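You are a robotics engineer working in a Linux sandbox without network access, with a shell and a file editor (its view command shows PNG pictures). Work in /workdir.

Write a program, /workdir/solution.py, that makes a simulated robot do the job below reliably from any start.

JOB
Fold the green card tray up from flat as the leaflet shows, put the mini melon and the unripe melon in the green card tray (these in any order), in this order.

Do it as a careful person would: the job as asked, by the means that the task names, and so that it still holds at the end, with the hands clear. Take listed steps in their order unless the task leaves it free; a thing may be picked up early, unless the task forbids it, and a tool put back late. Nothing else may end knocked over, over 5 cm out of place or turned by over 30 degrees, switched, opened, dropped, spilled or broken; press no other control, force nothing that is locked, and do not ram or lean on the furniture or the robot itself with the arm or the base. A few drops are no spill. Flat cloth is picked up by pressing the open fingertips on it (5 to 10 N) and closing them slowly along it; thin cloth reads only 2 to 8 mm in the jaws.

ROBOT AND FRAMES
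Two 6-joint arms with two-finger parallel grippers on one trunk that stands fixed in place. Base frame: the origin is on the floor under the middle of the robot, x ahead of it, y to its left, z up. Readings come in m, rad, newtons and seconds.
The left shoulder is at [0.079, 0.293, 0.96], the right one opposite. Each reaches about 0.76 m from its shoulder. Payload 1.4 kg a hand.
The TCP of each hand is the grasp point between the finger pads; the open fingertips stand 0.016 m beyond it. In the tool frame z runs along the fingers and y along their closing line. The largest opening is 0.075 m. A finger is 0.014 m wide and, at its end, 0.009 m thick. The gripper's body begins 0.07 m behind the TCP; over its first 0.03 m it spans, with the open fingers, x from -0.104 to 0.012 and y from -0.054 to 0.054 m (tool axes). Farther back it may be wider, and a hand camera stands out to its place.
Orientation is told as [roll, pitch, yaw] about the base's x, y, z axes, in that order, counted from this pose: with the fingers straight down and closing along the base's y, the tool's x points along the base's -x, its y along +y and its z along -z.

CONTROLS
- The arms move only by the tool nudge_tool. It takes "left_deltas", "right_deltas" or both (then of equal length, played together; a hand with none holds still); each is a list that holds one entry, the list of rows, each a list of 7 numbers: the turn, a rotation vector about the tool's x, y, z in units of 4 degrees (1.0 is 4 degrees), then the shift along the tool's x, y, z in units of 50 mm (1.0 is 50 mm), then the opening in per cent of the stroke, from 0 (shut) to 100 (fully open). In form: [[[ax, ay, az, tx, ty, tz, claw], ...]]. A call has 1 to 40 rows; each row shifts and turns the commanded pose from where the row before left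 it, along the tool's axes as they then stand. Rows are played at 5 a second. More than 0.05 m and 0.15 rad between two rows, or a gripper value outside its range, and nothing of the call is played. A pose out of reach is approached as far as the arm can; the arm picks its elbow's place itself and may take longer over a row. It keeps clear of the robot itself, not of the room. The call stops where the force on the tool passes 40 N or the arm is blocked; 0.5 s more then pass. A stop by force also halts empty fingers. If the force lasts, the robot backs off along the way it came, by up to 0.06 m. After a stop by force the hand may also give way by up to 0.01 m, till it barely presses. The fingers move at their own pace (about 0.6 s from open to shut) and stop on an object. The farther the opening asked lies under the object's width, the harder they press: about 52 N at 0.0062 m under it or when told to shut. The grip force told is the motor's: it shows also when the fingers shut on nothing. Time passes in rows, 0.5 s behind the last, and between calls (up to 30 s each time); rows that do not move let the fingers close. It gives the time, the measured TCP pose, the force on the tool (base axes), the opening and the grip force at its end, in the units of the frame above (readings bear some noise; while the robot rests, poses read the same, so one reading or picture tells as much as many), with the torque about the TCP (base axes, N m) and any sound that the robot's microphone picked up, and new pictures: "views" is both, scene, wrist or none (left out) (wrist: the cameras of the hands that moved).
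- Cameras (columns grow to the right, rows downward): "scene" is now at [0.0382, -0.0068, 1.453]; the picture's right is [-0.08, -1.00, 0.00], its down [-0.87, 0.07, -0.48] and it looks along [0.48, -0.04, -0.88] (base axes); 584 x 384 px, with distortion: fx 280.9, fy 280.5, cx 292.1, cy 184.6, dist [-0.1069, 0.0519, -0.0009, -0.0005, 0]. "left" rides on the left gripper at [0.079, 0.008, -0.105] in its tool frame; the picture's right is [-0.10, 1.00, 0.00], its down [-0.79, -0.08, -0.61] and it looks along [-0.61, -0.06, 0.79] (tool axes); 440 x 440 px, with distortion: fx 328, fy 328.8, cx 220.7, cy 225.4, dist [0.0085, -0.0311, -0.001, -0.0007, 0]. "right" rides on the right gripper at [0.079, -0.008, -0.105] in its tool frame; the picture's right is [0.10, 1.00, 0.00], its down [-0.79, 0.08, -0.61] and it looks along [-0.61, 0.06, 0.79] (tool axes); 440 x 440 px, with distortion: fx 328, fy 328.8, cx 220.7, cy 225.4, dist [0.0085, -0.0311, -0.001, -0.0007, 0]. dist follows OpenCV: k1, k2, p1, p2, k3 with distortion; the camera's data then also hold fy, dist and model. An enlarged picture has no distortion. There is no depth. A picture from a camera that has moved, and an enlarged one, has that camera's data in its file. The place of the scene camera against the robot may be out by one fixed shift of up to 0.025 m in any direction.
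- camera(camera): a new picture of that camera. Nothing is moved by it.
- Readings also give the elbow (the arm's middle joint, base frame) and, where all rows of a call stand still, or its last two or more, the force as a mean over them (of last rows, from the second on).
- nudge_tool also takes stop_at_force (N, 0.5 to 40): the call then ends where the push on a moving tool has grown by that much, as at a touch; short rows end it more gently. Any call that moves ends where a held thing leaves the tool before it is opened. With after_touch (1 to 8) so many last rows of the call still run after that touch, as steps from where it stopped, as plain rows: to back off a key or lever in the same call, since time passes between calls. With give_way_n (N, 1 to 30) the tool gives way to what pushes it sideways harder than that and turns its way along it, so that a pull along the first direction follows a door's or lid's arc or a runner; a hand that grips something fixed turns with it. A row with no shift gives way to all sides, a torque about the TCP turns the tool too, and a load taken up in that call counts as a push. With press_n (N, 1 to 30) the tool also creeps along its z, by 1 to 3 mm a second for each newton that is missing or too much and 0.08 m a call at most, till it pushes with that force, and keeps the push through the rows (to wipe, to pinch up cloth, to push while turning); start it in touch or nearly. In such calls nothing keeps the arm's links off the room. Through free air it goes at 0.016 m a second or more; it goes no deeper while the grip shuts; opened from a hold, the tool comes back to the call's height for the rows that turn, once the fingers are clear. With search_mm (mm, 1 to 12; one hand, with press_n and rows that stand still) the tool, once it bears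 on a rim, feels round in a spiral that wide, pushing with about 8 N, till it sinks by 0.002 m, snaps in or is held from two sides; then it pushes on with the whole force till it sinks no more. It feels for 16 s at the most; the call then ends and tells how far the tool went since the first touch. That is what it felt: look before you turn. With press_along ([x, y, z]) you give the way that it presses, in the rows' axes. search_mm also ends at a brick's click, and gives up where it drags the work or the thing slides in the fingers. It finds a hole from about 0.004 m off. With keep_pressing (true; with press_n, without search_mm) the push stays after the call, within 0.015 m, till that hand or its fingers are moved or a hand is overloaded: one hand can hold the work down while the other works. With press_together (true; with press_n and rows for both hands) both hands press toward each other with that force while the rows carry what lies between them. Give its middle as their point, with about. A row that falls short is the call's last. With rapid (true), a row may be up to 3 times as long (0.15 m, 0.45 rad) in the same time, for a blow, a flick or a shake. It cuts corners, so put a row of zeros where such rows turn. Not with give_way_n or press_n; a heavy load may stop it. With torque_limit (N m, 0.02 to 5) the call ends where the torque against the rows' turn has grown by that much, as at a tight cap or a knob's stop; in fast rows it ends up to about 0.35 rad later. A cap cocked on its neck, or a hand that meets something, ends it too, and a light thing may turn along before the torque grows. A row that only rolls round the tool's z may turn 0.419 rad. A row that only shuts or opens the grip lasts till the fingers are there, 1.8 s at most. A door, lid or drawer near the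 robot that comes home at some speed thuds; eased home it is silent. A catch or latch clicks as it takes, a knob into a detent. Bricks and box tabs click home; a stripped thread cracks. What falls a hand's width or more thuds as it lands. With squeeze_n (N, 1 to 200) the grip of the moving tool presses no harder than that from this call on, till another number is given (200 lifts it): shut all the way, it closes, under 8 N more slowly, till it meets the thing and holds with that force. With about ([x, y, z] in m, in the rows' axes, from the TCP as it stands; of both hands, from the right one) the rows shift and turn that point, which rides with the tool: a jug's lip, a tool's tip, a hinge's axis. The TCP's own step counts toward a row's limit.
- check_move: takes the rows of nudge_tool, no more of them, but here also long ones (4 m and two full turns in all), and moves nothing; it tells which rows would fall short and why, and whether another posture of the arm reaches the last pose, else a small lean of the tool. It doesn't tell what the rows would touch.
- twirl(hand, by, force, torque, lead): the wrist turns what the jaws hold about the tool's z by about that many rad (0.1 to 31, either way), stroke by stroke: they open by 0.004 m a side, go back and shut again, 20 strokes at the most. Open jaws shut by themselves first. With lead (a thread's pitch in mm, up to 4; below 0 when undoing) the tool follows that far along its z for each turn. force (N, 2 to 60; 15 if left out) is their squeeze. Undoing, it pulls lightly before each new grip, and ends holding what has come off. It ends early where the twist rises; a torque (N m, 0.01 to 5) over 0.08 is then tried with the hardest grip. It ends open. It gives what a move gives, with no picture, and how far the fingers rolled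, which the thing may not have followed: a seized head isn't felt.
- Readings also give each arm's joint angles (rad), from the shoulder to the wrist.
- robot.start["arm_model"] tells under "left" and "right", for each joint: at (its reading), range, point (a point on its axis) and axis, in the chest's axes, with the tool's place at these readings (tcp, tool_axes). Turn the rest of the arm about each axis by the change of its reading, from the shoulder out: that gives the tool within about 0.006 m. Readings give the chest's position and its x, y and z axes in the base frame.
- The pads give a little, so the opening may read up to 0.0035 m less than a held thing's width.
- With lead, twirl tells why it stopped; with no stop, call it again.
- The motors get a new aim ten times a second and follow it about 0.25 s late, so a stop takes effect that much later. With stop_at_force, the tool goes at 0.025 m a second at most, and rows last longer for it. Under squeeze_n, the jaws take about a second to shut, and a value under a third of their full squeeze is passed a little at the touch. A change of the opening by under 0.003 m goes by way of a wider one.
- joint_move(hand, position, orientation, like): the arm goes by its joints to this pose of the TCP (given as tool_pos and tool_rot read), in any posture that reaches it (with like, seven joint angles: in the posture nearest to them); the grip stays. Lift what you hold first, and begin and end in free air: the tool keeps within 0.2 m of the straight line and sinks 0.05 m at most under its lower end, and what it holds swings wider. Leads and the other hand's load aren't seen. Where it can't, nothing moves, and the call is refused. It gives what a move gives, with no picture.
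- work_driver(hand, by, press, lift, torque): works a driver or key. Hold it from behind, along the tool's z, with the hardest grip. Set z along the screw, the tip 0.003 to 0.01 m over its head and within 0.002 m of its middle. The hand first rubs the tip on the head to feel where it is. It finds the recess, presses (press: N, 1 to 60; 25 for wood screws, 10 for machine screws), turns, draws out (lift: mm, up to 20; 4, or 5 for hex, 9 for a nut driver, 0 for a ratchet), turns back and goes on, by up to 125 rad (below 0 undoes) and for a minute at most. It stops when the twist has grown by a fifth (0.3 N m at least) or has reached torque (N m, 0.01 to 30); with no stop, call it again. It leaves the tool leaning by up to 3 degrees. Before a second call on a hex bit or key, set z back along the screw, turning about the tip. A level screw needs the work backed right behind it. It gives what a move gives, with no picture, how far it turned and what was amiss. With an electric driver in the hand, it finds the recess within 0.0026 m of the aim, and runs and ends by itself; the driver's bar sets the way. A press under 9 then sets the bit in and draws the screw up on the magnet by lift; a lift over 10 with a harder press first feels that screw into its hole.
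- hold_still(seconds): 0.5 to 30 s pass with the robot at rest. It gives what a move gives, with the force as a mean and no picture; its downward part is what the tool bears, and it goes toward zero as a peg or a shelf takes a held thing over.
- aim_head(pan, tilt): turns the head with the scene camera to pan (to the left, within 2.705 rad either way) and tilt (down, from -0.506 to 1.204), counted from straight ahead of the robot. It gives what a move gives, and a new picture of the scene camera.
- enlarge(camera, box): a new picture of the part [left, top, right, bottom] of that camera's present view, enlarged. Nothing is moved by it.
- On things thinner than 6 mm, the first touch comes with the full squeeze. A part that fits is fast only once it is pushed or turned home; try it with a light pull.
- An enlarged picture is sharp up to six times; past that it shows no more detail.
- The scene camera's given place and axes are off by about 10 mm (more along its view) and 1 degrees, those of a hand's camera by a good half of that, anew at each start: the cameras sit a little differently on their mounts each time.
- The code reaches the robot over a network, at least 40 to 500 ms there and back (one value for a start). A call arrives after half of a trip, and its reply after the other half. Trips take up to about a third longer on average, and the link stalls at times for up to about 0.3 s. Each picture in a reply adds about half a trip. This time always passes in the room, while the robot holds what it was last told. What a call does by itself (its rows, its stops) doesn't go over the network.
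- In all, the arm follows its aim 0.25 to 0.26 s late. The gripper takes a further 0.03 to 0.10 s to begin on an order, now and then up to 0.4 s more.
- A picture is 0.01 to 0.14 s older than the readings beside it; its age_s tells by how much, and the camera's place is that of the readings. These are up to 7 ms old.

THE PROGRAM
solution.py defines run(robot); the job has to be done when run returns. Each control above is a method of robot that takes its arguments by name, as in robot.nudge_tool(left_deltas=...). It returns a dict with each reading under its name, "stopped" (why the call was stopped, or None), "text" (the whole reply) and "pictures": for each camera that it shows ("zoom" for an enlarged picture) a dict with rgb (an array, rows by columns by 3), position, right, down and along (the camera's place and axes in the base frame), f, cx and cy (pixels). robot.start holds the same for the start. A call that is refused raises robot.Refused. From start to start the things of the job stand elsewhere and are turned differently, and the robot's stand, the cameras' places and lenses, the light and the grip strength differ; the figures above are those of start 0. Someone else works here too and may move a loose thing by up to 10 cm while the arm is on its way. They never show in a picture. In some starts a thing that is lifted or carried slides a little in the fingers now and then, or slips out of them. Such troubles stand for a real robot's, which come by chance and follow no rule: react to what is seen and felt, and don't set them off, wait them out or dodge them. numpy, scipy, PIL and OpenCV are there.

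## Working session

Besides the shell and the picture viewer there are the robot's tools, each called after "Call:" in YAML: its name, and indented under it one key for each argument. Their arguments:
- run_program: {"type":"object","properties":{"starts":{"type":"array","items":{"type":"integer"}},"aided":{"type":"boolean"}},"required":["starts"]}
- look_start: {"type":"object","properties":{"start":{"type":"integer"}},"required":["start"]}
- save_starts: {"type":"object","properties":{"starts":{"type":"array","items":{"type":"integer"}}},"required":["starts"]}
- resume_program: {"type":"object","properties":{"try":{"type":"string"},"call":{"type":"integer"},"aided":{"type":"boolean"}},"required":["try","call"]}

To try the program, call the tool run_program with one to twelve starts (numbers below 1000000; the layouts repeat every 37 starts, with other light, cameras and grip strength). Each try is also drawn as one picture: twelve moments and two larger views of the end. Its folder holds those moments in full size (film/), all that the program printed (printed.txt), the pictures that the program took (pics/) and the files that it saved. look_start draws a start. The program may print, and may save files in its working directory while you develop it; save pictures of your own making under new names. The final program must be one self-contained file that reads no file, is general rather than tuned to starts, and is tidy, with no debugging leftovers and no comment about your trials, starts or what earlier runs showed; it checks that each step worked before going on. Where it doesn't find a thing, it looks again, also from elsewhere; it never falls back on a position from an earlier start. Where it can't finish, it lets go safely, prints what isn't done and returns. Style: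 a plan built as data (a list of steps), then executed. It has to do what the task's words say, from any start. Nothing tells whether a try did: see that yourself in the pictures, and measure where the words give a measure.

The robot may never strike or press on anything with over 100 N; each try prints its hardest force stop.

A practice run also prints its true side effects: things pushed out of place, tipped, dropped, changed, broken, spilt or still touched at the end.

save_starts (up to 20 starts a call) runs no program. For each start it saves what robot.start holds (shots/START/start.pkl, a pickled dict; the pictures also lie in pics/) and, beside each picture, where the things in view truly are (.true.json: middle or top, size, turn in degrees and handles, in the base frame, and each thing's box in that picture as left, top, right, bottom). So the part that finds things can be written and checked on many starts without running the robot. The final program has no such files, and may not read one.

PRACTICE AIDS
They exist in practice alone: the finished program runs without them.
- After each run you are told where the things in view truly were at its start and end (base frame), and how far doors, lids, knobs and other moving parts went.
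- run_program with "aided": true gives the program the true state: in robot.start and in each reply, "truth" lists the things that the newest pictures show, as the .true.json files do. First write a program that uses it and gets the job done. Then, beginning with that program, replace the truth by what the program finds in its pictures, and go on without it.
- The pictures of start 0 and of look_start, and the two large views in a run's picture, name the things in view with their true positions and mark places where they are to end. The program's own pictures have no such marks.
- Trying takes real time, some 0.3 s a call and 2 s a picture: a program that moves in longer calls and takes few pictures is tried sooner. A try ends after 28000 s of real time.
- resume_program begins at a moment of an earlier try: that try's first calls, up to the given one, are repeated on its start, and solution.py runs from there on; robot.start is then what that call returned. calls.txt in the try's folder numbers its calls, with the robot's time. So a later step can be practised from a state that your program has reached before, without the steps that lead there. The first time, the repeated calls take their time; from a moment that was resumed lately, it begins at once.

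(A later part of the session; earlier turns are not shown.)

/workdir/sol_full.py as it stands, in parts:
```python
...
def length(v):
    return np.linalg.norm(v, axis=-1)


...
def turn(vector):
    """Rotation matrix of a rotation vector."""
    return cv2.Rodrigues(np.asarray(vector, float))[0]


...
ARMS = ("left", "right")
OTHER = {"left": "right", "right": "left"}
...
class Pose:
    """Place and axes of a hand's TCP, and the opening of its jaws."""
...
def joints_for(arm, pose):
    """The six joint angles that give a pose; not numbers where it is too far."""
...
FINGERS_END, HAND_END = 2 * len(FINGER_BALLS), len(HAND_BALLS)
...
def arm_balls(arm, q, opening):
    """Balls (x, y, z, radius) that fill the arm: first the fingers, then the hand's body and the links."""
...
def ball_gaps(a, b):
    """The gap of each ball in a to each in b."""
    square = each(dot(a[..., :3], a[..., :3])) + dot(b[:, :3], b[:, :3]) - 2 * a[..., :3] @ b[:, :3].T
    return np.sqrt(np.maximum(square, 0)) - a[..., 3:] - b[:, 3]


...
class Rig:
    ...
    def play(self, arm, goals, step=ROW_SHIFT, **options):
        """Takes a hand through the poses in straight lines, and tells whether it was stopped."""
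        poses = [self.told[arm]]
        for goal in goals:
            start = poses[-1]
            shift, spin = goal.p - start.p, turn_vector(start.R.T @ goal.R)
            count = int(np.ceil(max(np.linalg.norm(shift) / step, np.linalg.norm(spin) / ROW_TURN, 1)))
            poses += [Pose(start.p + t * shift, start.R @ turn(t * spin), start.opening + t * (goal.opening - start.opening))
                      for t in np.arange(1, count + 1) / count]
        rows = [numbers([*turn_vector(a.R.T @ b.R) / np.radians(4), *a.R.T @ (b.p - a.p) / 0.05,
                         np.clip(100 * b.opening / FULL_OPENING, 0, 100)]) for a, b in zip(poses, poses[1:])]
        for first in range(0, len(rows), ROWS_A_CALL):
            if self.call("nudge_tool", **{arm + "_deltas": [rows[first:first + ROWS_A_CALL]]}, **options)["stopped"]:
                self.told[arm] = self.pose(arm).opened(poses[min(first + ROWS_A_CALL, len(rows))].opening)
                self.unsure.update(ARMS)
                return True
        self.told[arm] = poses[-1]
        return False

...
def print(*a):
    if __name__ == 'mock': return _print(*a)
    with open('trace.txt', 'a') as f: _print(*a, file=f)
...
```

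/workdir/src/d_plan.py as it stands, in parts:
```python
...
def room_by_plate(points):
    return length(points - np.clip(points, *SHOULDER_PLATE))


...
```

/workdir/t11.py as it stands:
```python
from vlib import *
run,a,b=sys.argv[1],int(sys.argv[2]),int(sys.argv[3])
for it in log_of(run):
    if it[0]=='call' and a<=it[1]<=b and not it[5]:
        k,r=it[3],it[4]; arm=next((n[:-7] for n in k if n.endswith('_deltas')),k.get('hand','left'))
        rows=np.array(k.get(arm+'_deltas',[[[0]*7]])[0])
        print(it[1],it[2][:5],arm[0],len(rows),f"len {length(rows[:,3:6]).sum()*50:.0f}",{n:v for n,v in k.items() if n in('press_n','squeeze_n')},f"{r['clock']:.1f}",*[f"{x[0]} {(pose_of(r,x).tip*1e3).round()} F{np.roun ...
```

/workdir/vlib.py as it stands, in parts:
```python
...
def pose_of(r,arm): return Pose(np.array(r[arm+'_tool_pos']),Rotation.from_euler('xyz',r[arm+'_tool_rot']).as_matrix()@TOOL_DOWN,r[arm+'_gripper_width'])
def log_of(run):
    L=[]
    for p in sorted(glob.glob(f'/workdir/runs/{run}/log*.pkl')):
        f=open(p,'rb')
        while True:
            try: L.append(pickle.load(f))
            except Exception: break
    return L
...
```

```bash
cd /workdir; cat t29.py; python3 t11.py 054_start80 99 105 | cut -c1-220; python3 t29.py 054_start80 103; python3 t29.py 054_start75 107
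```

```text
from vlib import *
L=log_of(sys.argv[1]); C={it[1]:it for it in L if it[0]=='call'}
n=int(sys.argv[2]); it=C[n]; arm='right' if 'right_deltas' in it[3] else 'left'; P=pose_of(C[n-1][4],arm)
print(it[4]['stopped']); print('q',np.round(C[n-1][4][arm+'_joint angles'],2),np.round(it[4][arm+'_joint angles'],2), 'z',P.R[:,2].round(2),'x',P.R[:,0].round(2))
for i,row in enumerate(it[3][arm+'_deltas'][0]):
    row=np.array(row); P=Pose(P.p+P.R@row[3:6]*.05,P.R@turn(row[:3]*np.radians(4))); q=joints_for(arm,P); b=arm_balls(arm,q,0.); low=b[:,2]-b[:,3]-TABLE
    print(i+1,((P.tip-[0,0,TABLE])*1e3).round(),q.round(2),'body low',round(low[FINGERS_END:].min()*1e3),low[FINGERS_END:].argmin()+FINGERS_END,'fin',round(low[:FINGERS_END].min()*1e3),low[:FINGERS_END].argmin())
99 nudge r 22 len 435 {} 238.0 l [440. 148. 743.] F[ 1.  7. 24.] w0.2 g45 r [282.  77. 897.] F[-4. -6. -2.] w72.7 g0 
102 nudge r 2 len 0 {} 240.2 l [440. 148. 743.] F[ 0.  7. 25.] w0.2 g45 r [283.  78. 896.] F[1. 0. 1.] w0.1 g45 
103 nudge r 6 len 147 {} 241.0 l [440. 148. 743.] F[ 1.  7. 24.] w0.2 g46 r [283.  78. 896.] F[1. 1. 0.] w0.1 g45 
104 nudge r 2 len 0 {} 241.9 l [440. 148. 743.] F[ 1.  7. 24.] w0.2 g45 r [283.  78. 896.] F[1. 0. 1.] w0.1 g46 
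105 nudge l 2 len 0 {} 242.9 l [440. 148. 743.] F[ 1.  7. 25.] w0.2 g45 r [283.  78. 896.] F[ 1.  1. -0.] w0.1 g45 
None
q [ 1.    0.68  0.    1.18  1.14  1.34 -0.63] [ 1.    0.67  0.    1.18  1.14  1.34 -0.63] z [-0.12  0.24 -0.96] x [ 0.06 -0.97 -0.25]
1 [266.  88. 147.] [ 1.05  0.67  1.22  1.1   1.35 -0.58] body low 180 67 fin 146 11
2 [266.  88. 122.] [ 1.05  0.69  1.29  1.01  1.35 -0.58] body low 180 67 fin 121 11
3 [266.  88.  97.] [ 1.05  0.71  1.36  0.92  1.35 -0.58] body low 175 26 fin 96 11
4 [266.  88.  72.] [ 1.05  0.74  1.41  0.84  1.35 -0.58] body low 150 26 fin 71 11
5 [266.  88.  47.] [ 1.05  0.78  1.45  0.76  1.35 -0.58] body low 125 26 fin 46 11
6 [266.  88.  22.] [ 1.05  0.82  1.48  0.69  1.35 -0.58] body low 100 26 fin 21 11
None
q [ 0.97  0.88  0.    1.01  1.08  1.36 -0.52] [ 0.97  0.88  0.    1.01  1.08  1.36 -0.52] z [-0.08  0.25 -0.96] x [-0.08 -0.97 -0.25]
1 [295. 111. 103.] [ 1.02  0.84  1.1   1.02  1.37 -0.47] body low 180 67 fin 101 11
2 [295. 111.  78.] [ 1.02  0.86  1.16  0.94  1.37 -0.47] body low 156 26 fin 76 11
3 [295. 111.  53.] [ 1.02  0.89  1.21  0.86  1.37 -0.47] body low 131 26 fin 51 11
4 [295. 111.  28.] [ 1.02  0.93  1.25  0.79  1.37 -0.47] body low 106 26 fin 26 11
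--
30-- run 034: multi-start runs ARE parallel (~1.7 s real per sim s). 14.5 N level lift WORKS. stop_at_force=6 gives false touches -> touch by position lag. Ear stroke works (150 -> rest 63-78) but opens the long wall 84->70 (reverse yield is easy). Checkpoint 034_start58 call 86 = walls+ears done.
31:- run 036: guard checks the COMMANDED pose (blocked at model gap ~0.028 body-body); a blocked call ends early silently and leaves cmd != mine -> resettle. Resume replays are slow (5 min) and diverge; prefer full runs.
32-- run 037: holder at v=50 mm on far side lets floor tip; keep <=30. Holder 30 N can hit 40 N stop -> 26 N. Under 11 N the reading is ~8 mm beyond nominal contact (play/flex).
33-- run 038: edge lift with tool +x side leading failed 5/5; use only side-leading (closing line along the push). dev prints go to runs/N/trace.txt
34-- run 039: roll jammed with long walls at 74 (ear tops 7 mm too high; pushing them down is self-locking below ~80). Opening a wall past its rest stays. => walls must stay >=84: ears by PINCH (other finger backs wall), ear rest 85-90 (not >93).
```

```bash
cd /workdir; cat vlib.py | head -40; cat > t32.py <<'E'
from vlib import *
import glob,re
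def part(i):
    names=[(FINGERS_END,'fin'),(FINGERS_END+15,'body'),(FINGERS_END+20,'cam'),(HAND_END,'motor'),(HAND_END+3,'side'),(HAND_END+6,'wrist'),(HAND_END+14,'fore'),(HAND_END+16,'knee'),(999,'upper')]
    return next(n for k,n in names if i<k)+str(i)
def qq(r,a): return np.delete(r[a+'_joint angles'],2)
seen=set()
for f in sorted(glob.glob('runs/05[01345]*/trace.txt')):
    run=f.split('/')[1]; ns=[int(x) for x in re.findall(r'SHORT call (\d+)',open(f).read())]
    if not ns: continue
    C={it[1]:it for it in log_of(run) if it[0]=='call'}
    for n in ns:
        it=C[n]; arm='right' if 'right_deltas' in it[3] else 'left'; P=pose_of(C[n-1][4],arm); E=pose_of(it[4],arm)
        other=arm_balls(OTHER[arm],qq(it[4],OTHER[arm]),it[4][OTHER[arm]+'_gripper_width']); poses=[P]
        for row in it[3][arm+'_deltas'][0]:
            row=np.array(row); P=Pose(P.p+P.R@row[3:6]*.05,P.R@turn(row[:3]*np.radians(4)),row[6]*.00075); poses.append(P)
        k=int(np.argmin([length(p.p-E.p) for p in poses])); out=[]
        for p in [E]+poses[k+1:k+2]:
            b=arm_balls(arm,joints_for(arm,p),p.opening); g=ball_gaps(b,other); i,j=np.unravel_index(g.argmin(),g.shape)
            pl=(room_by_plate(b[:HAND_END+14,:3])-b[:HAND_END+14,3])
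            out.append(f'{g.min()*1e3:.0f} {part(i)}-{part(j)} plate {pl.min()*1e3:.0f} {part(pl.argmin())}')
        print(run,n,arm[0],f'{k}/{len(poses)-1}',(E.p*1e3).round(),' | '.join(out))
E
python3 t32.py
```

```text
import sys, glob, json, pickle, time, types
src=''.join(open(f).read() for f in sorted(glob.glob('/workdir/src/*.py')))+open('/workdir/dev.py').read()
G={'__name__':'mock'}; sys.modules['mock']=types.ModuleType('mock'); exec(compile(src,'all.py','exec'),G); open('/workdir/all.py','w').write(src)
globals().update({k:v for k,v in G.items() if not k.startswith('__') and k!='print'})
def load(path):
    j=json.load(open(path[:-4]+'.json')); j['rgb']=cv2.imread(path)[...,::-1].copy(); return j
def things(n): return {t['name'].replace('green card tray ',''):t for c in('scene','left','right') for t in json.load(open(f'/workdir/shots/{n}/pics/000_{c}.true.json'))['things']}
def start(n): return pickle.load(open(f'/workdir/shots/{n}/start.pkl','rb'))
def picture_of(view):
    g=view.ratios[...,2]; r=g-view.ratios[...,0]; b=r-view.ratios[...,1]
    return np.clip(np.exp(np.dstack([b,g,r]))-6,0,255).astype('u1')
def overlay(view,tray,scale=1,text=''):
    im=cv2.resize(picture_of(view),None,fx=scale,fy=scale)
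    ch,px,nr,sc=MODEL.borders(tray,view); off,hid=border_offsets(view,px,nr,sc,.006)
    for p,o,h in zip(px,off,hid):
        c=(0,255,255) if abs(o)<.0015 else (255,128,0) if h else (0,0,255)
        cv2.circle(im,tuple((((p+.5)*scale-.5)*8).astype(int)),10,c,-1,cv2.LINE_AA,3)
    cv2.putText(im,text,(4,16),0,.5,(255,255,255),1); return im
def montage(ims,cols,out='/workdir/v/a.png'):
    H=max(i.shape[0] for i in ims); W=max(i.shape[1] for i in ims); ims=[np.pad(i,((0,H-i.shape[0]),(0,W-i.shape[1]),(0,0))) for i in ims]
    ims+=[ims[0]*0]*(-len(ims)%cols); cv2.imwrite(out,np.vstack([np.hstack(ims[i:i+cols]) for i in range(0,len(ims),cols)]))
def pose_of(r,arm): return Pose(np.array(r[arm+'_tool_pos']),Rotation.from_euler('xyz',r[arm+'_tool_rot']).as_matrix()@TOOL_DOWN,r[arm+'_gripper_width'])
def log_of(run):
    L=[]
    for p in sorted(glob.glob(f'/workdir/runs/{run}/log*.pkl')):
        f=open(p,'rb')
        while True:
            try: L.append(pickle.load(f))
            except Exception: break
    return L
def decode(p): return {**p,'rgb':cv2.imdecode(np.frombuffer(p['rgb'],'u1'),1)}
def shots_of(run,L=None):
    """call number -> (camera, picture, reply)"""
    return {it[1]:(it[3]['camera'],it[5],it[4]) for it in L or log_of(run) if it[0]=='call' and it[5]}
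def show(run,ns,cols=4,scale=1):
    S=shots_of(run); ims=[]
    for n in ns:
        im=cv2.resize(decode(S[n][1])['rgb'][...,::-1],None,fx=scale,fy=scale,interpolation=cv2.INTER_AREA).copy(); cv2.putText(im,f'{n} {S[n][0]}',(4,16),0,.5,(255,255,255),1); ims.append(im)
    return ims
def balls_of(r): return np.vstack([arm_balls(a,np.delete(r[a+'_joint angles'],2),r[a+'_gripper_width']) for a in ARMS])
051_start38 165 r 0/6 [317.  83. 909.] 36 side47-fore56 plate 144 fin0 | 37 side47-fore56 plate 122 fin0
054_start75 107 r 0/4 [319. 101. 865.] 41 side47-fore56 plate 130 body36 | 36 side47-knee60 plate 107 body36
054_start75 210 r 0/5 [326.  85. 890.] 38 side47-fore56 plate 149 fin3 | 41 side47-knee60 plate 125 fin3
054_start75 234 r 0/5 [324.  86. 885.] 39 side47-fore56 plate 146 body36 | 40 side47-knee60 plate 122 fin3
054_start75 260 r 0/5 [324.  84. 890.] 38 side47-fore56 plate 147 fin3 | 40 side47-knee60 plate 123 fin3
054_start80 103 r 0/6 [285.  74. 911.] 37 side47-fore56 plate 114 fin0 | 36 side47-fore56 plate 95 fin0
054_start80 126 r 0/6 [284.  74. 910.] 38 side47-fore56 plate 113 fin0 | 37 side47-fore56 plate 94 fin0
054_start80 149 r 0/6 [282.  73. 911.] 38 side47-fore56 plate 110 fin0 | 38 side47-fore56 plate 92 fin0
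054_start80 172 r 0/6 [283.  73. 910.] 38 side47-fore56 plate 112 fin0 | 37 side47-fore56 plate 93 fin0
054_start80 195 r 0/6 [283.  73. 913.] 37 side47-fore56 plate 112 fin0 | 37 side47-fore56 plate 93 fin0
```

```bash
cd /workdir; cat > t33.py <<'E'
exec(open('t32.py').read().split('seen=set()')[0])
best={}
for f in sorted(glob.glob('runs/05[014]*/trace.txt')):
    run=f.split('/')[1]
    for it in log_of(run):
        if it[0]!='call' or it[2]!='nudge_tool': continue
        r=it[4]; a,b=(arm_balls(a,qq(r,a),r[a+'_gripper_width']) for a in ARMS); g=ball_gaps(a,b)
        if g.min()>.05: continue
        for i,j in zip(*np.where(g<.05)):
            k=tuple(sorted([re.sub(r'\d','',part(i)),re.sub(r'\d','',part(j))])); d=best.setdefault(k,{}); d[run]=min(d.get(run,9),g[i,j])
for k,d in best.items(): print(k,[(r[1:3]+r[9:],round(v*1e3)) for r,v in sorted(d.items(),key=lambda x:x[1])[:9]])
E
python3 t33.py; python3 tr.py 054 69 | cut -c1-400
```

```text
('body', 'body') [('5446', 27), ('5141', 29), ('5488', 30), ('5148', 31), ('501', 31), ('5464', 31), ('5145', 33), ('5474', 33), ('5151', 34)]
('cam', 'side') [('5472', 31), ('5459', 32), ('5150', 32), ('5469', 37), ('5121', 39), ('5143', 40), ('5446', 41), ('5151', 41), ('5145', 41)]
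('body', 'fin') [('501', 25), ('5469', 29), ('504', 35), ('502', 35), ('5145', 35), ('5488', 36), ('500', 38), ('5472', 38), ('5138', 38)]
('fin', 'side') [('5479', 24), ('5488', 32), ('5145', 34), ('500', 35), ('5148', 36), ('5472', 37), ('504', 38), ('5459', 38), ('5151', 38)]
('body', 'side') [('5121', 31), ('5488', 32), ('500', 34), ('5472', 36), ('5459', 36), ('5173', 37), ('5479', 38), ('5148', 40), ('5151', 41)]
('knee', 'wrist') [('5138', 32), ('5475', 33), ('501', 40), ('5459', 40), ('5121', 45), ('5150', 46)]
('fore', 'knee') [('5138', 32), ('5475', 33), ('501', 40), ('5459', 40), ('5121', 45), ('5150', 46)]
('cam', 'knee') [('5143', 38), ('501', 43)]
('side', 'wrist') [('5138', 32), ('5141', 33), ('5472', 34), ('501', 35), ('5143', 39), ('5469', 39), ('5121', 42), ('5479', 42), ('5459', 43)]
('fore', 'side') [('5475', 27), ('5138', 32), ('5141', 33), ('5479', 36), ('501', 37), ('5480', 37), ('5143', 40), ('5472', 41), ('5150', 41)]
('body', 'cam') [('5145', 24), ('5138', 33), ('5141', 35), ('5150', 37), ('5447', 37), ('5121', 39), ('5151', 39), ('5439', 39), ('502', 39)]
('cam', 'cam') [('5446', 30), ('5121', 36), ('5145', 41), ('5138', 42), ('5472', 42), ('5479', 42), ('5469', 43), ('5173', 44), ('502', 45)]
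('motor', 'side') [('5472', 38), ('5121', 46), ('5459', 47), ('501', 49)]
('side', 'side') [('5472', 34), ('5141', 34), ('501', 35), ('5151', 38), ('5464', 40), ('5173', 41), ('5150', 43), ('5143', 43), ('5469', 45)]
('fin', 'fin') [('501', 34), ('5121', 36), ('5151', 36), ('502', 36), ('5148', 37), ('5446', 43), ('5464', 46), ('5145', 47), ('5439', 48)]
('cam', 'motor') [('5469', 39), ('5151', 41), ('5145', 41), ('5446', 41), ('5143', 42), ('5439', 44), ('5150', 45), ('5459', 45), ('5141', 46)]
('cam', 'wrist') [('5469', 35), ('5145', 37), ('5446', 37), ('5151', 37), ('5459', 37), ('5143', 38), ('5439', 41), ('5150', 43), ('5141', 44)]
('upper', 'wrist') [('5150', 43), ('5138', 43), ('5121', 43), ('5475', 44)]
('fore', 'upper') [('5150', 43), ('5138', 43), ('5121', 43), ('5475', 44)]
('body', 'motor') [('5141', 47), ('5151', 48)]
('body', 'wrist') [('5141', 45), ('5151', 47)]
('cam', 'fore') [('5143', 43), ('5474', 46), ('5459', 47)]
('cam', 'upper') [('5143', 49)]
('cam', 'fin') [('5145', 47)]
('fore', 'wrist') [('5150', 35), ('5173', 42)]
('fore', 'fore') [('5150', 35), ('5173', 42)]
('knee', 'side') [('5469', 35), ('5447', 41), ('5459', 42), ('5480', 43), ('5475', 48)]
('side', 'upper') [('5469', 46)]
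('fin', 'wrist') [('5474', 49)]
('fin', 'fore') [('5474', 49)]
--- 69
survey (.468,.198,-106) W1,-2 [+1 E-1,-2] share .91 9mm scene [-2 6 8 -19 -11 -5] mounts {'l': [-6.0, 1.0, .0], 'r': [-11.0, -1.0, 6.0]}; melons m [.46 -.305 .771] off [1 -5 -1] 0 u [.509 -.217 .772] off [2 -3 -0] -0; leaflet [.706 .249] 7 False
#23 drag to (.408,.108,-106) ; SEE l (.419,.125,-106) W1,-2 [+1 E-1,-2] s.83W off 6mm
#36 105s lift far W; hold [86 -13] l at [81 129 0] z(.25,.10) x-2; at edge -2 dz 1 True l [85 140 3] F[-2 10 7] w.0; lifted l [84 118 42] F[1 13 -3] w.0 (.415,.129,-105) W0,37 ; SEE l (.420,.125,-106) W2,12 [-1 E1,1 O2 I1(t-0)] [+1 E-1,-2]
#61 drag to (.390,.065,-106) ; SEE l (.393,.075,-107) W3,12 [-1 E2,1] [+1 E-1,-2 O2 I-1(t-0)] s.85W off 6mm
#78 190s lift near W; hold [44 24] l at [29 -138 -0] z(.13,-.10) x1; at edge 3 dz -6 False l [27 -144 -2] F[0 -8 -1] w.0; lifted l [27 -123 41] F[-3 -11 2] w.0 (.389,.078,-106) W49,13 ; SEE l (.392,.077,-107) W22,12 [-1 E3,2] [+1 E-1,-2 O2 I-1(t-0)]
#105 236s fold near W; hold [44 24] l at [3 -132 5] z(.19,.23) x-3; pushed l [1 -61 49] F[-1 -4 -2] w.0 (.389,.079,-106) W114,13 ; pushed -4 l [3 -41 29] F[-4 -4 16] w.0 (.389,.079,-106) W146,13 [-1 E-24,0] [+1 E-24,0]; SEE l (.393,.079,-107) W87,10 [-1 E-12,0] [+1 E0,-2 O2 I-1(t-0)] E+-+13
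#120 264s fold far W; aim l E+-+13; aim r E+-+13; hold [4 -27] r at [66 129 -4] z(-.37,-.09) x-88; pushed r [68 45 43] F[-4 8 -1] w.2 (.388,.079,-106) W87,122 [-1 E-13,0] [+1 E-13,0]; pushed -5 r [68 33 31] F[5 9 19] w.2 (.388,.079,-106) W87,138 [-1 E-13,-5] [+1 E-13,-5]; SEE r (.390,.076,-107) W88,81 [-1 E-12,-1 O3 I1(t-0)] [+1 E0,-1 O4 I0(t-0)] E+-+13 O++4
#148 338s crease far W again; aim r E+-+13 O++4; hold [4 -26] r at [66 79 41] z(-.37,-.09) x-88; pushed r [71 36 33] F[2 9 11] w.0 (.388,.078,-106) W87,137 [-1 E-13,-4] [+1 E-13,-4]; pushed -5 r [71 34 29] F[10 8 24] w.0 (.388,.078,-106) W87,138 [-1 E-13,-7] [+1 E-13,-7]; SEE r (.389,.076,-107) W88,82 [-1 E-12,-1 O3 I0(t-0)] [+1 E0,-2 O5 I0(t-0)] E+-+13 O++5; SEE l (.389,.075,-107) W88,82 [-1 E-1,
#169 402s turn in near ear of left end; aim r E--+12 E+-+13 O++6; aim l E--+12 E+-+13 O++6; hold [41 -2] l at [-170 -78 31] z(.17,.00) x-15; pushed l [-88 -58 46] F[-2 4 -1] w.0 (.388,.078,-106) W77,82 [-1 E155,-1] [+1 E-13,-1]; SEE l (.391,.077,-107) W76,83 [-1 E93,0] [+1 E0,-2 O6 I0(t-0)] E+-+13 O++6
#189 438s turn in far ear of left end; aim r E+-+13 O++6; aim l E+-+13 O++6; hold [42 1] l at [-170 69 32] z(.17,.00) x15; pushed l [-89 50 53] F[-1 -4 0] w.0 (.388,.078,-106) W77,69 [-1 E92,146] [+1 E-13,-1]; SEE l (.391,.076,-107) W77,70 [-1 E91,84 O2 I0(t-0)] [+1 E0,-1 O6 I0(t-0)] E+-+13 O++6
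#212 481s turn in near ear of right end; aim l E+-+13 O++6; aim r E+-+11 O-+4; hold [2 -4] r at [167 -80 25] z(-.17,.00) x-134; pushed r [84 -62 47] F[4 -1 1] w.0 (.388,.078,-106) W73,69 [-1 E92,87] [+1 E157,-1]; SEE r (.392,.077,-107) W73,69 [-1 E91,85 O3 I0(t-0)] [+1 E94,-1 O3 I-1(t-0)]
#236 530s turn in far ear of right end; hold [4 -4] r at [166 80 25] z(-.32,.00) x-147; pushed r [82 66 52] F[3 -4 1] w.0 (.388,.078,-106) W73,64 [-1 E92,87] [+1 E94,160]; SEE r (.393,.078,-107) W72,67 [-1 E91,85] [+1 E93,95 O3 I-1(t-0)] ; SEE l (.392,.077,-107) W72,67 [-1 E93,86] [+1 E94,92 O3 I-1(t-0)] E++-4
#255 572s straighten near W; hold [-38 -1] r at [97 -91 42] z(-.37,-.16) x-4; pushed r [95 -79 49] F[2 -4 -2] w.0 (.389,.077,-106) W92,67 [-1 E92,87] [+1 E94,95]; SEE r (.392,.077,-106) W88,67 [-1 E95,86] [+1 E94,96 O2 I-1(t-0)]
#274 597s straighten far W; hold [-39 -0] r at [97 94 41] z(-.20,-.00) x-90; pushed r [97 84 46] F[4 4 3] w.1 (.386,.079,-107) W88,73 [-1 E92,87] [+1 E94,95]; SEE r (.388,.079,-108) W88,71 [-1 E95,86] [+1 E93,95 O4 I-1(t-0)] O++4
#285 614s straighten far W; aim r O++4; hold [-38 1] r at [97 89 42] z(-.20,-.00) x-90; pushed r [95 85 45] F[-0 11 2] w.0 (.382,.081,-109) W88,72 [-1 E92,87] [+1 E94,95]; SEE r (.385,.081,-109) W89,70 [-1 E95,86] [+1 E93,95 O5 I0(t-0)] O++5
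#296 626s raise outer wall of right end; aim r O++4; hold [-41 2] r at [254 -3 -3] z(-.20,-.00) x-119; pushed r [101 -3 106] F[3 -3 1] w.1 (.382,.081,-109) W88,71 [-1 E92,86] [+1 E94,95]; SEE r (.385,.080,-109) W89,70 [-1 E95,86] [+1 E94,96 O3 I0(t-0)]
#311 654s lift flap of right end; hold [-42 1] r at [255 -2 -3] z(.10,.00) x-90; at edge 8 dz -1 True r [256 2 1] F[5 2 -2] w.0; lifted r [216 1 92] F[6 -1 2] w.0 (.382,.081,-109) W88,71 [+1 E94,95 O32 I28(t15)]; SEE r (.384,.078,-109) W89,70 [+1 E94,96 O11 I-10(t-2)] O++4
#327 680s raise outer wall of right end; aim r O++4; hold [-41 2] r at [254 -3 -3] z(-.20,.00) x-119; pushed r [105 -4 105] F[5 -2 2] w.0 (.382,.081,-109) W87,71 [+1 E94,95 O90 I30(t17)]; SEE r (.385,.081,-109) W89,70 [+1 E93,95 O50 I6(t6)]
#344 716s roll inner wall of right end over; hold [-38 1] r at [200 -1 84] z(-.08,.17) x-91; STOP #351 row29 r 48N; !! right hand was stopped: row29 r 48N; SEE l (.384,.081,-109) W89,69 [+1 E94,92 O49 I60(t14)]
#362 750s roll inner wall of right end over; hold [-81 -1] r at [151 -1 92] z(.00,.00) x-90; STOP #376 row29 r 44N; !! right hand was stopped: row29 r 44N; SEE l (.383,.082,-109) W89,70 [-1 E93,87 O1 I-3(t-0)] [+1 E93,93 O49 I66(t14)]
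#387 801s roll inner wall of right end over; hold [-80 -1] r at [148 -1 91] z(.00,.00) x-90; STOP #400 row31 r 44N; !! right hand was stopped: row31 r 44N; SEE l (.382,.083,-110) W89,72 [-1 E93,88 O1 I-3(t-0)] [+1 E93,91 O49 I74(t14)]
#411 851s roll inner wall of right end over; aim r O+-4; hold [-79 -2] r at [142 -1 89] z(.00,.00) x-90; pushed r [111 -4 40] F[2 4 29] w34.3 (.382,.081,-109) W85,77 [+1 E94,90 O90 I128(t18)]; pinched r [114 -3 40] F[2 3 23] w22.4 O89.7 I147.4(t32); pressed r [115 -4 28] F[2 3 22] w21.7 O89.6 I16.3(t46); pressed r [120 -4 16] F[3 -1 7] w9.7 O9.4 I178.5(t57); pinched r [123 -1 25] F[-0 -1 -2] w8.1 
#473 959s seat tabs of right end; aim l W-+4 W+-5 E---88 E-+-14 E+-+7 E++-6 O++42 I++75; aim r s.65W off 42mm E---88 E-+-79 E+-+7 E++-6 O++42 I++75; MOVED tray is not as it was l [-76 -2 3] F[-0 -2 16] w.0
#487 974s seat tabs of right end; aim r E---88 E-+-79 E+-+7 E++-6 O++39 I++75; hold [-77 -3] r at [117 -1 36] z(.00,.00) x-90; STOP #492 row6 r 40N; !! right hand was stopped: row6 r 40N; SEE l (.384,.071,-111) W89,81 [-1 E1,7 O1 I-3(t0)] [+1 E93,90 O50 I109(t34)] s.77W off 3mm E---87 E-+-79 E+-+6 E++-6; Stopped: could not roll inner wall of right end over Not done: close right end; close left end
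```

```bash
cd /workdir; sed -n 1,325p src/e_see.py
```

```text
# ------------------------------------------------------------------ seeing

GREEN, WARM = 0.11, 0.2  # log colour ratios, against grey, from which a pixel is card or else table and cut edge
AREA_OF_A_POINT = 8e-5  # so much green area counts like one point of border
MELONS = ("mini melon", "unripe melon")
MELON_HEIGHT = TABLE + 0.031
CUT_EDGES = {"wall": (1,), "ear": (0, 1, 2, 3), "outer": (0, 2), "strip": (0, 2), "inner": (0, 1, 2)}
CREASE_RANGES = {"wall": (0, 97, 4), "ear": (-36, 105, 4), "outer": (0, 71, 5), "inner": (-5, 126, 5)}  # at rest, but for a closed end


def colour_ratios(rgb):
    """Per pixel, in logarithms: green over red, red over blue, and brightness."""
    red, green, blue = np.moveaxis(np.log(cv2.GaussianBlur(rgb.astype(np.float32), (0, 0), 0.8) + 6), -1, 0)
    return np.dstack([green - red, red - blue, green])


def colour_cast(picture):
    """The ratios of grey in a camera: the robot, which is in every picture, is the least warm of what is not green."""
    ratios = colour_ratios(picture["rgb"]).reshape(-1, 3)
    ratios = ratios[ratios[:, 0] < 0]
    return np.median(ratios[ratios[:, 1] < np.percentile(ratios[:, 1], 25)], 0) * np.float32([1, 1, 0])


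def sample(image, pixels):
    """Values at a table of pixels; zero, which is grey, outside the picture."""
    return cv2.remap(image, np.clip(pixels, -9, 9999).astype(np.float32), None, cv2.INTER_LINEAR)


@dataclass
class View:
    """A picture without distortion and its camera, which may be off, by as much as the doubt, in a shift and a turn about the pivot.

    The error is what has been put right so far. The tints are greenness and warmth, with pale floor and paper counted as table.
    """
    ratios: np.ndarray
    f: float
    centre: np.ndarray
    position: np.ndarray
    R: np.ndarray
    pivot: np.ndarray
    doubt: np.ndarray
    error: np.ndarray = field(default_factory=lambda: np.zeros(6))
    joints: np.ndarray = None
    tints: np.ndarray = None
    robot: np.ndarray = None

    @classmethod
    def of(cls, picture, cast, doubt):
        rgb, f, centre = picture["rgb"], picture["f"], np.array([picture["cx"], picture["cy"]])
        lens = np.array([[f, 0, centre[0]], [0, picture.get("fy", f), centre[1]], [0, 0, 1]])
        plain = np.array([[f, 0, centre[0]], [0, f, centre[1]], [0, 0, 1]])
        ratios = cv2.undistort(colour_ratios(rgb) - cast, lens, np.array(picture.get("dist", np.zeros(5)), float), None, plain)
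        position, R = np.array(picture["position"]), np.column_stack([picture[way] for way in ("right", "down", "along")])
        return cls(ratios, f, centre, position, Rotation.from_matrix(R).as_matrix(), position, doubt)

    def moved(self, error):
        spin, pivot = turn(error[3:]), self.pivot + error[:3]
        return replace(self, position=pivot + spin @ (self.position - self.pivot), R=spin @ self.R, pivot=pivot, error=self.error + error)

    def with_robot(self, balls):
        """The view with the mask of the robot, which these balls fill, and its tints."""
        mask, ahead = np.zeros(self.ratios.shape[:2], np.uint8), (balls[:, :3] - self.position) @ self.R[:, 2] > balls[:, 3] + 0.02
        for pixel, scale, radius in zip(*self.project(balls[ahead, :3]), balls[ahead, 3]):
            cv2.circle(mask, pixel.astype(int).tolist(), int(radius * scale) + 2, 1, -1)
        greenness, warmth, brightness = np.moveaxis(self.ratios, -1, 0)
        card = np.append(brightness[(greenness > 2 * GREEN) & (warmth < WARM)], np.median(brightness))
        pale = (greenness < GREEN) & (brightness > np.percentile(card, 75) + 0.25) & (mask == 0)
        return replace(self, robot=mask > 0, tints=np.dstack([greenness, np.where(pale, np.maximum(warmth, 2 * WARM), warmth)]))

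    def project(self, points):
        """Pixels of points, and the pixels that a metre spans there."""
        local = (points - self.position) @ self.R
        scale = self.f / np.maximum(local[..., 2], 1e-3)
        return self.centre + local[..., :2] * each(scale), scale

    def rays(self, pixels):
        return np.concatenate([(pixels - self.centre) / self.f, np.ones_like(pixels[..., :1])], -1) @ self.R.T

    def outline(self, tray, names):
        """The part of the picture that these panels fill."""
        mask, panels = np.zeros(self.ratios.shape[:2], np.uint8), tray.panels()
        for hinge, rising, along, outline in map(panels.get, names):
            cv2.fillConvexPoly(mask, np.int32(self.project(hinge + outline @ [rising, along])[0].clip(-4000, 4000)), 1)
        return mask

    def card_map(self):
        """1 where the picture shows green card, -1 where it shows what lies behind it, 0 where something hides both."""
        greenness, warmth = np.moveaxis(self.tints, -1, 0)
        return np.float32((greenness > 2 * GREEN) & (warmth < WARM)) - ((greenness < 0) & (warmth > WARM))


class Card:
    """The panels as prisms, each in its own axes, and points along the rims of their faces."""
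    names = list(Tray(0, 0, 0).panels())

    def __init__(self):
        planes, cut, rims = [], [], []
        for index, (name, (*_, outline)) in enumerate(Tray(0, 0, 0).panels().items()):
            sides = list(zip(outline, np.roll(outline, -1, 0)))
            normals = [unit(np.array([b[1] - a[1], a[0] - b[0], 0])) for a, b in sides]
            planes.append([[*n, n[:2] @ a] for n, (a, _) in zip(normals, sides)] + [[0, 0, s, CARD / 2] for s in (1, -1, 1)][:7 - len(sides)])
            cut.append([k in CUT_EDGES.get(name[0], ()) for k in range(7)])
            for (a, b), s in product(sides, SIDES):
                count = int(np.ceil(length(b - a) / 0.006))
                rims += [[index, *a + (b - a) * (k + 0.5) / count, s * CARD / 2, *unit(b - a), 0] for k in range(count)]
        self.planes, self.cut, rims = np.array(planes), np.array(cut), np.array(rims)
        self.panel, self.point, self.tangent = rims[:, 0].astype(int), rims[:, 1:4], rims[:, 4:]

    @staticmethod
    def frames(tray):
        hinge, rising, along = (np.array(column) for column in list(zip(*tray.panels().values()))[:3])
        return hinge, np.stack([rising, along, np.cross(rising, along)], -1)

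    def place(self, frames, chosen):
        hinge, R = (values[self.panel[chosen]] for values in frames)
        return hinge + (R @ each(self.point[chosen]))[..., 0], (R @ each(self.tangent[chosen]))[..., 0]

    def cast(self, frames, origin, rays):
        """For each ray the panel that it meets first (else -1), and whether it meets green there."""
        hinge, R = frames
        normals = self.planes[..., :3] @ np.swapaxes(R, 1, 2)
        slope = (rays @ normals.reshape(-1, 3).T).reshape(len(rays), -1, 7) + 1e-12
        reach = (self.planes[..., 3] + dot(normals, (hinge - origin)[:, None])) / slope
        entering = np.where(slope < 0, reach, 0)
        enter, leave = entering.max(-1), np.where(slope > 0, reach, np.inf).min(-1)
        first, ray = np.where(enter < leave, enter, np.inf).argmin(1), np.arange(len(rays))
        met = (enter < leave)[ray, first]
        return np.where(met, first, -1), met & ~self.cut[first, entering[ray, first].argmax(-1)]

    def borders(self, tray, view, panels=None):
        """The rim points at which the view should show green give way to table or cut edge: (index, pixel, normal, scale)."""
        frames = self.frames(tray)
        chosen = np.flatnonzero(np.isin(self.panel, [self.names.index(name) for name in panels or self.names]))
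        points, tangents = self.place(frames, chosen)
        pixels, scale = view.project(points)
        along = view.project(points + tangents * 0.001)[0] - pixels
        normals = unit(along[:, ::-1] * [1, -1] + 1e-9)
        shown = (pixels > 3).all(1) & (pixels < np.array(view.ratios.shape[1::-1]) - 3).all(1) & (length(along) > 0.0003 * scale)
        chosen, pixels, normals, scale = (values[shown] for values in (chosen, pixels, normals, scale))
        if not len(chosen):
            return chosen, pixels, normals, scale
        probe, own = normals * each(np.maximum(0.0014 * scale, 2.0)), self.panel[chosen]
        (behind, green_behind), (ahead, green_ahead) = (self.cast(frames, view.position, view.rays(pixels + s * probe)) for s in SIDES)
        facing = dot(frames[1][own, :, 2], view.position - frames[0][own]) * self.point[chosen, 2] > 0
        border = (green_behind != green_ahead) & ((behind == own) | (ahead == own)) & (facing | (np.where(green_behind, behind, ahead) != own))
        return tuple(values[border] for values in (chosen, pixels, normals * each(np.where(green_behind, 1, -1)), scale))


MODEL = Card()


def border_offsets(view, pixels, normals, scale, reach):
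    """How far out from each point the picture's nearest such border lies (else infinite), and whether the spot is hidden."""
    if not len(pixels):
        return np.zeros(0), np.zeros(0, bool)
    count = int(reach * np.median(scale)) + 5
    offsets = np.arange(-count, count + 1)
    greenness, warmth = np.moveaxis(sample(view.tints, pixels[:, None] + each(offsets) * normals[:, None]), -1, 0)
    card, brown = (greenness > 1.5 * GREEN) & (warmth < 1.5 * WARM), (greenness < GREEN) & (warmth > WARM)
    before, after = greenness[:, 3:-4] - GREEN, greenness[:, 4:-3] - GREEN
    found = (before > 0) & (after <= 0) & (card[:, :-7] | card[:, 2:-5]) & (brown[:, 7:] | brown[:, 5:-2])
    where = np.where(found, offsets[3:-4] + before / np.maximum(before - after, 1e-6), np.inf) / each(scale)
    hidden = ~(card | brown)[:, [count - 4, count + 4]].all(1)
    return where[np.arange(len(where)), np.abs(where).argmin(1)], hidden


def agreement(tray, views, panels=None, tolerance=0.002):
    """The length of border, in points, that the views bear out, and that they should."""
    borne, due = 0.0, 0.0
    for view in views:
        offsets, hidden = border_offsets(view, *MODEL.borders(tray, view, panels)[1:], 3 * tolerance)
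        fits = np.exp(-0.5 * (offsets / tolerance) ** 2)
        borne, due = borne + fits.sum(), due + np.maximum(fits, ~hidden).sum()
    return borne, due


def refine(tray, doubt, views, errors, reaches):
    """Fits the tray's place and creases and the cameras' errors to the borders; doubt tells how far each may be off."""
    prior = np.concatenate([tray.numbers(), np.zeros(6 * len(views))])
    doubt = np.concatenate([doubt, *(view.doubt for view in views)])
    x, size = np.concatenate([tray.numbers(), *errors]), len(tray.numbers())

    def state(x):
        return Tray.of(x[:size]), [view.moved(error) for view, error in zip(views, x[size:].reshape(-1, 6))]

    def misfits(x, matches):
        tray, views = state(x)
        frames = MODEL.frames(tray)
        return np.concatenate([dot(view.project(MODEL.place(frames, chosen)[0])[0] - target, normals)
                               for view, (chosen, target, normals) in zip(views, matches)])

    for reach in reaches:
        now, matches = state(x), []
        for view in now[1]:
            chosen, pixels, normals, scale = MODEL.borders(now[0], view)
            offsets, _ = border_offsets(view, pixels, normals, scale, reach)
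            chosen, pixels, normals, scale, offsets = (v[np.isfinite(offsets)] for v in (chosen, pixels, normals, scale, offsets))
            matches.append((chosen, pixels + normals * each(offsets * scale), normals / each(scale)))
        misfit = misfits(x, matches)
        slopes = np.column_stack([(misfits(x + 1e-5 * way, matches) - misfit) / 1e-5 for way in np.eye(len(x))])
        step = np.zeros(len(x))
        for _ in range(4):
            weight = 1 / (1 + ((misfit + slopes @ step) / (reach / 4)) ** 2) ** 2 / max(reach / 2, 0.0015) ** 2
            knowledge = slopes.T @ (slopes * each(weight)) + np.diag(doubt ** -2.0)
            step = np.linalg.solve(knowledge, (prior - x) / doubt ** 2 - slopes.T @ (weight * misfit))
        x = x + step
    return Tray.of(x[:size]), x[size:].reshape(-1, 6)


FINGER_POINT = np.array([0.006, 0.001, 0.015])  # the point of a finger as its camera sees it, from the middle of its pad's plane


def mount_error(views, pose):
    """How far a hand's camera sits from its given place, in tool axes, told by its open fingertips: these are
    dark and grey in all of its views. The pose is that of the last view."""
    greenness, warmth, brightness = np.moveaxis(np.max([view.ratios for view in views], 0), -1, 0)
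    tips = pose.p + np.array([(FINGER_POINT + [0, pose.opening / 2, 0]) * [1, s, 1] for s in SIDES]) @ pose.R.T
    view, seen = views[-1], []
    for column, row in view.project(tips)[0].round().astype(int):
        window = np.s_[row - 45:row + 80, column - 45:column + 45]
        dark = (greenness[window] < 2 * GREEN) & (warmth[window] < 1.5 * WARM) & (brightness[window] < np.percentile(brightness[window][-15:], 25) + 0.5)
        _, labels = cv2.connectedComponents(cv2.morphologyEx(np.uint8(dark), cv2.MORPH_OPEN, np.ones((3, 3))))
        finger = labels == np.bincount(labels[-1], labels[-1] > 0).argmax()
        top = finger.any(1).argmax()
        if not (0 < top < 90 and 7 < finger[top + 12].sum() < 24):
            return np.zeros(3)
        seen.append([column - 45 + np.nonzero(finger[top:top + 3])[1].mean(), row - 45 + top - 0.5])
    rays = unit(view.rays(np.array(seen)))
    across = np.eye(3) - rays[:, :, None] * rays[:, None, :]
    position = np.linalg.solve(across.sum(0), (across @ each(tips)).sum(0))[:, 0]
    return (position - view.position) @ pose.R


def best_placing(points, weights, maps, guess, spread):
    """Where on the table (x, y, yaw) a set of weighted points gathers most from the (view, map) pairs, and how much."""
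    best, step = np.array(guess, float), np.array([0.02, 0.02, 0.12])
    for counts in (np.ceil(spread / step), (3, 3, 3), (3, 3, 3)):
        xs, ys, yaws = (middle + size * np.arange(-count, count + 1) for middle, size, count in zip(best, step, counts))
        shifts = np.array([(x, y, TABLE) for x, y in product(xs, ys)])
        scores = np.array([sum(sample(image, view.project(shifts[:, None] + points @ turn(UP * yaw).T)[0]) @ weights
                               for view, image in maps) for yaw in yaws])
        yaw, shift = np.unravel_index(scores.argmax(), scores.shape)
        best, step = np.array([*shifts[shift, :2], yaws[yaw]]), step / 3
    return best, scores.max()


def locate_tray(tray, views, spread):
    """The tray's rough place, from its green against the table all round it."""
    frames = Card.frames(Tray(0, 0, 0, tray.angles))
    grid = np.array([(u, v, TABLE) for u in np.arange(-0.3, 0.31, 0.02) for v in np.arange(-0.18, 0.19, 0.02)])
    covered = MODEL.cast(frames, UP * 100, grid - UP * 100)[0] >= 0
    far = length(grid[:, None] - grid[covered]).min(1)
    points, weights = grid[far < 0.045] - UP * TABLE, np.where(covered, 1.0, -0.6)[far < 0.045]
    place, _ = best_placing(points, weights, [(view, view.card_map()) for view in views], (tray.x, tray.y, tray.yaw), spread)
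    return Tray(*place, tray.angles)


def first_error(tray, view, spread):
    """The level shift and turn of a view's camera that bring the tray roughly to where the picture shows it."""
    shown = locate_tray(tray, [view], spread)
    spin = UP * (tray.yaw - shown.yaw)
    return np.array([*tray.at(0, 0) + turn(spin) @ (view.pivot - shown.at(0, 0)) - view.pivot, *spin])


def scan_creases(tray, creases, views):
    """The angles of a crease, or of a flap's two, that the views bear out best by borders and by green area;
    where they tell nothing, the angles stay."""
    kind, end = creases[0][:2]
    panels = {"wall": [creases[0], ("ear", -1, end), ("ear", 1, end)], "ear": creases}.get(kind, [("outer", end), ("strip", end), ("inner", end)])
    others, hidden = [name for name in MODEL.names if name not in panels], [("ear", end, side) for side in SIDES if kind == "outer"]
    gains = [view.card_map() * (1 - view.outline(tray, others)) / np.float32(AREA_OF_A_POINT * view.project(tray.at(0, 0, WALL))[1] ** 2) for view in views]
    now = np.array([tray.angles[crease] for crease in creases])

    def merit(angles):
        folded = tray.folded(dict(zip(creases, angles)))
        borne, due = agreement(folded, views, panels + hidden, 0.003)
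        area = sum(np.vdot(gain, view.outline(folded, panels)) for gain, view in zip(gains, views))
        return borne - 0.4 * due + area - 3 * np.abs(angles - now).mean()

    options = np.radians([*product(*(np.arange(*CREASE_RANGES[crease[0]]) for crease in creases)), *[(90, 180)] * (kind == "outer")])
    return tray.folded(dict(zip(creases, max([now, *options], key=merit))))


@dataclass
class Sighting:
    """The tray, the views as they were fitted to it, and for each the length of border that it bears out and that it should."""
    tray: Tray
    views: list
    borne: np.ndarray
    due: np.ndarray

    @property
    def share(self):
        return self.borne.sum() / max(self.due.sum(), 40)

    @property
    def merit(self):
        return (self.borne - 0.4 * self.due).sum()

    @property
    def sure(self):
        return self.share > 0.7 and (self.borne > 0.55 * self.due - 8).all()


def fit_tray(tray, creases, views, errors):
    """Fits the tray to the views, beginning with these errors of theirs; the creases named may be anywhere in their range."""
    def doubt(free):
        return np.array([0.015, 0.015, 0.08] + [0.2 if crease in free else 0.03 for crease in CREASES])

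    def moved(errors):
        return [view.moved(error) for view, error in zip(views, errors)]

    groups = [[crease, ("inner", crease[1])] if crease[0] == "outer" else [crease] for crease in creases if crease[0] != "inner"]
    reaches = (0.018, 0.014, 0.01, 0.007, 0.005)
    fitted, found = refine(tray, doubt(()), views, errors, reaches)
    for _ in range(3):
        before = fitted.numbers()
        for group in groups:
            fitted = scan_creases(fitted, group, moved(found))
        if np.abs(fitted.numbers() - before).max() < 0.1:
            break
        fitted, found = refine(replace(tray, angles=fitted.angles), doubt(creases), views, errors, reaches)
    fitted, found = refine(fitted, doubt(creases), views, found, (0.006, 0.004, 0.003))
    return Sighting(fitted, moved(found), *np.transpose([agreement(fitted, [view]) for view in moved(found)]))
```

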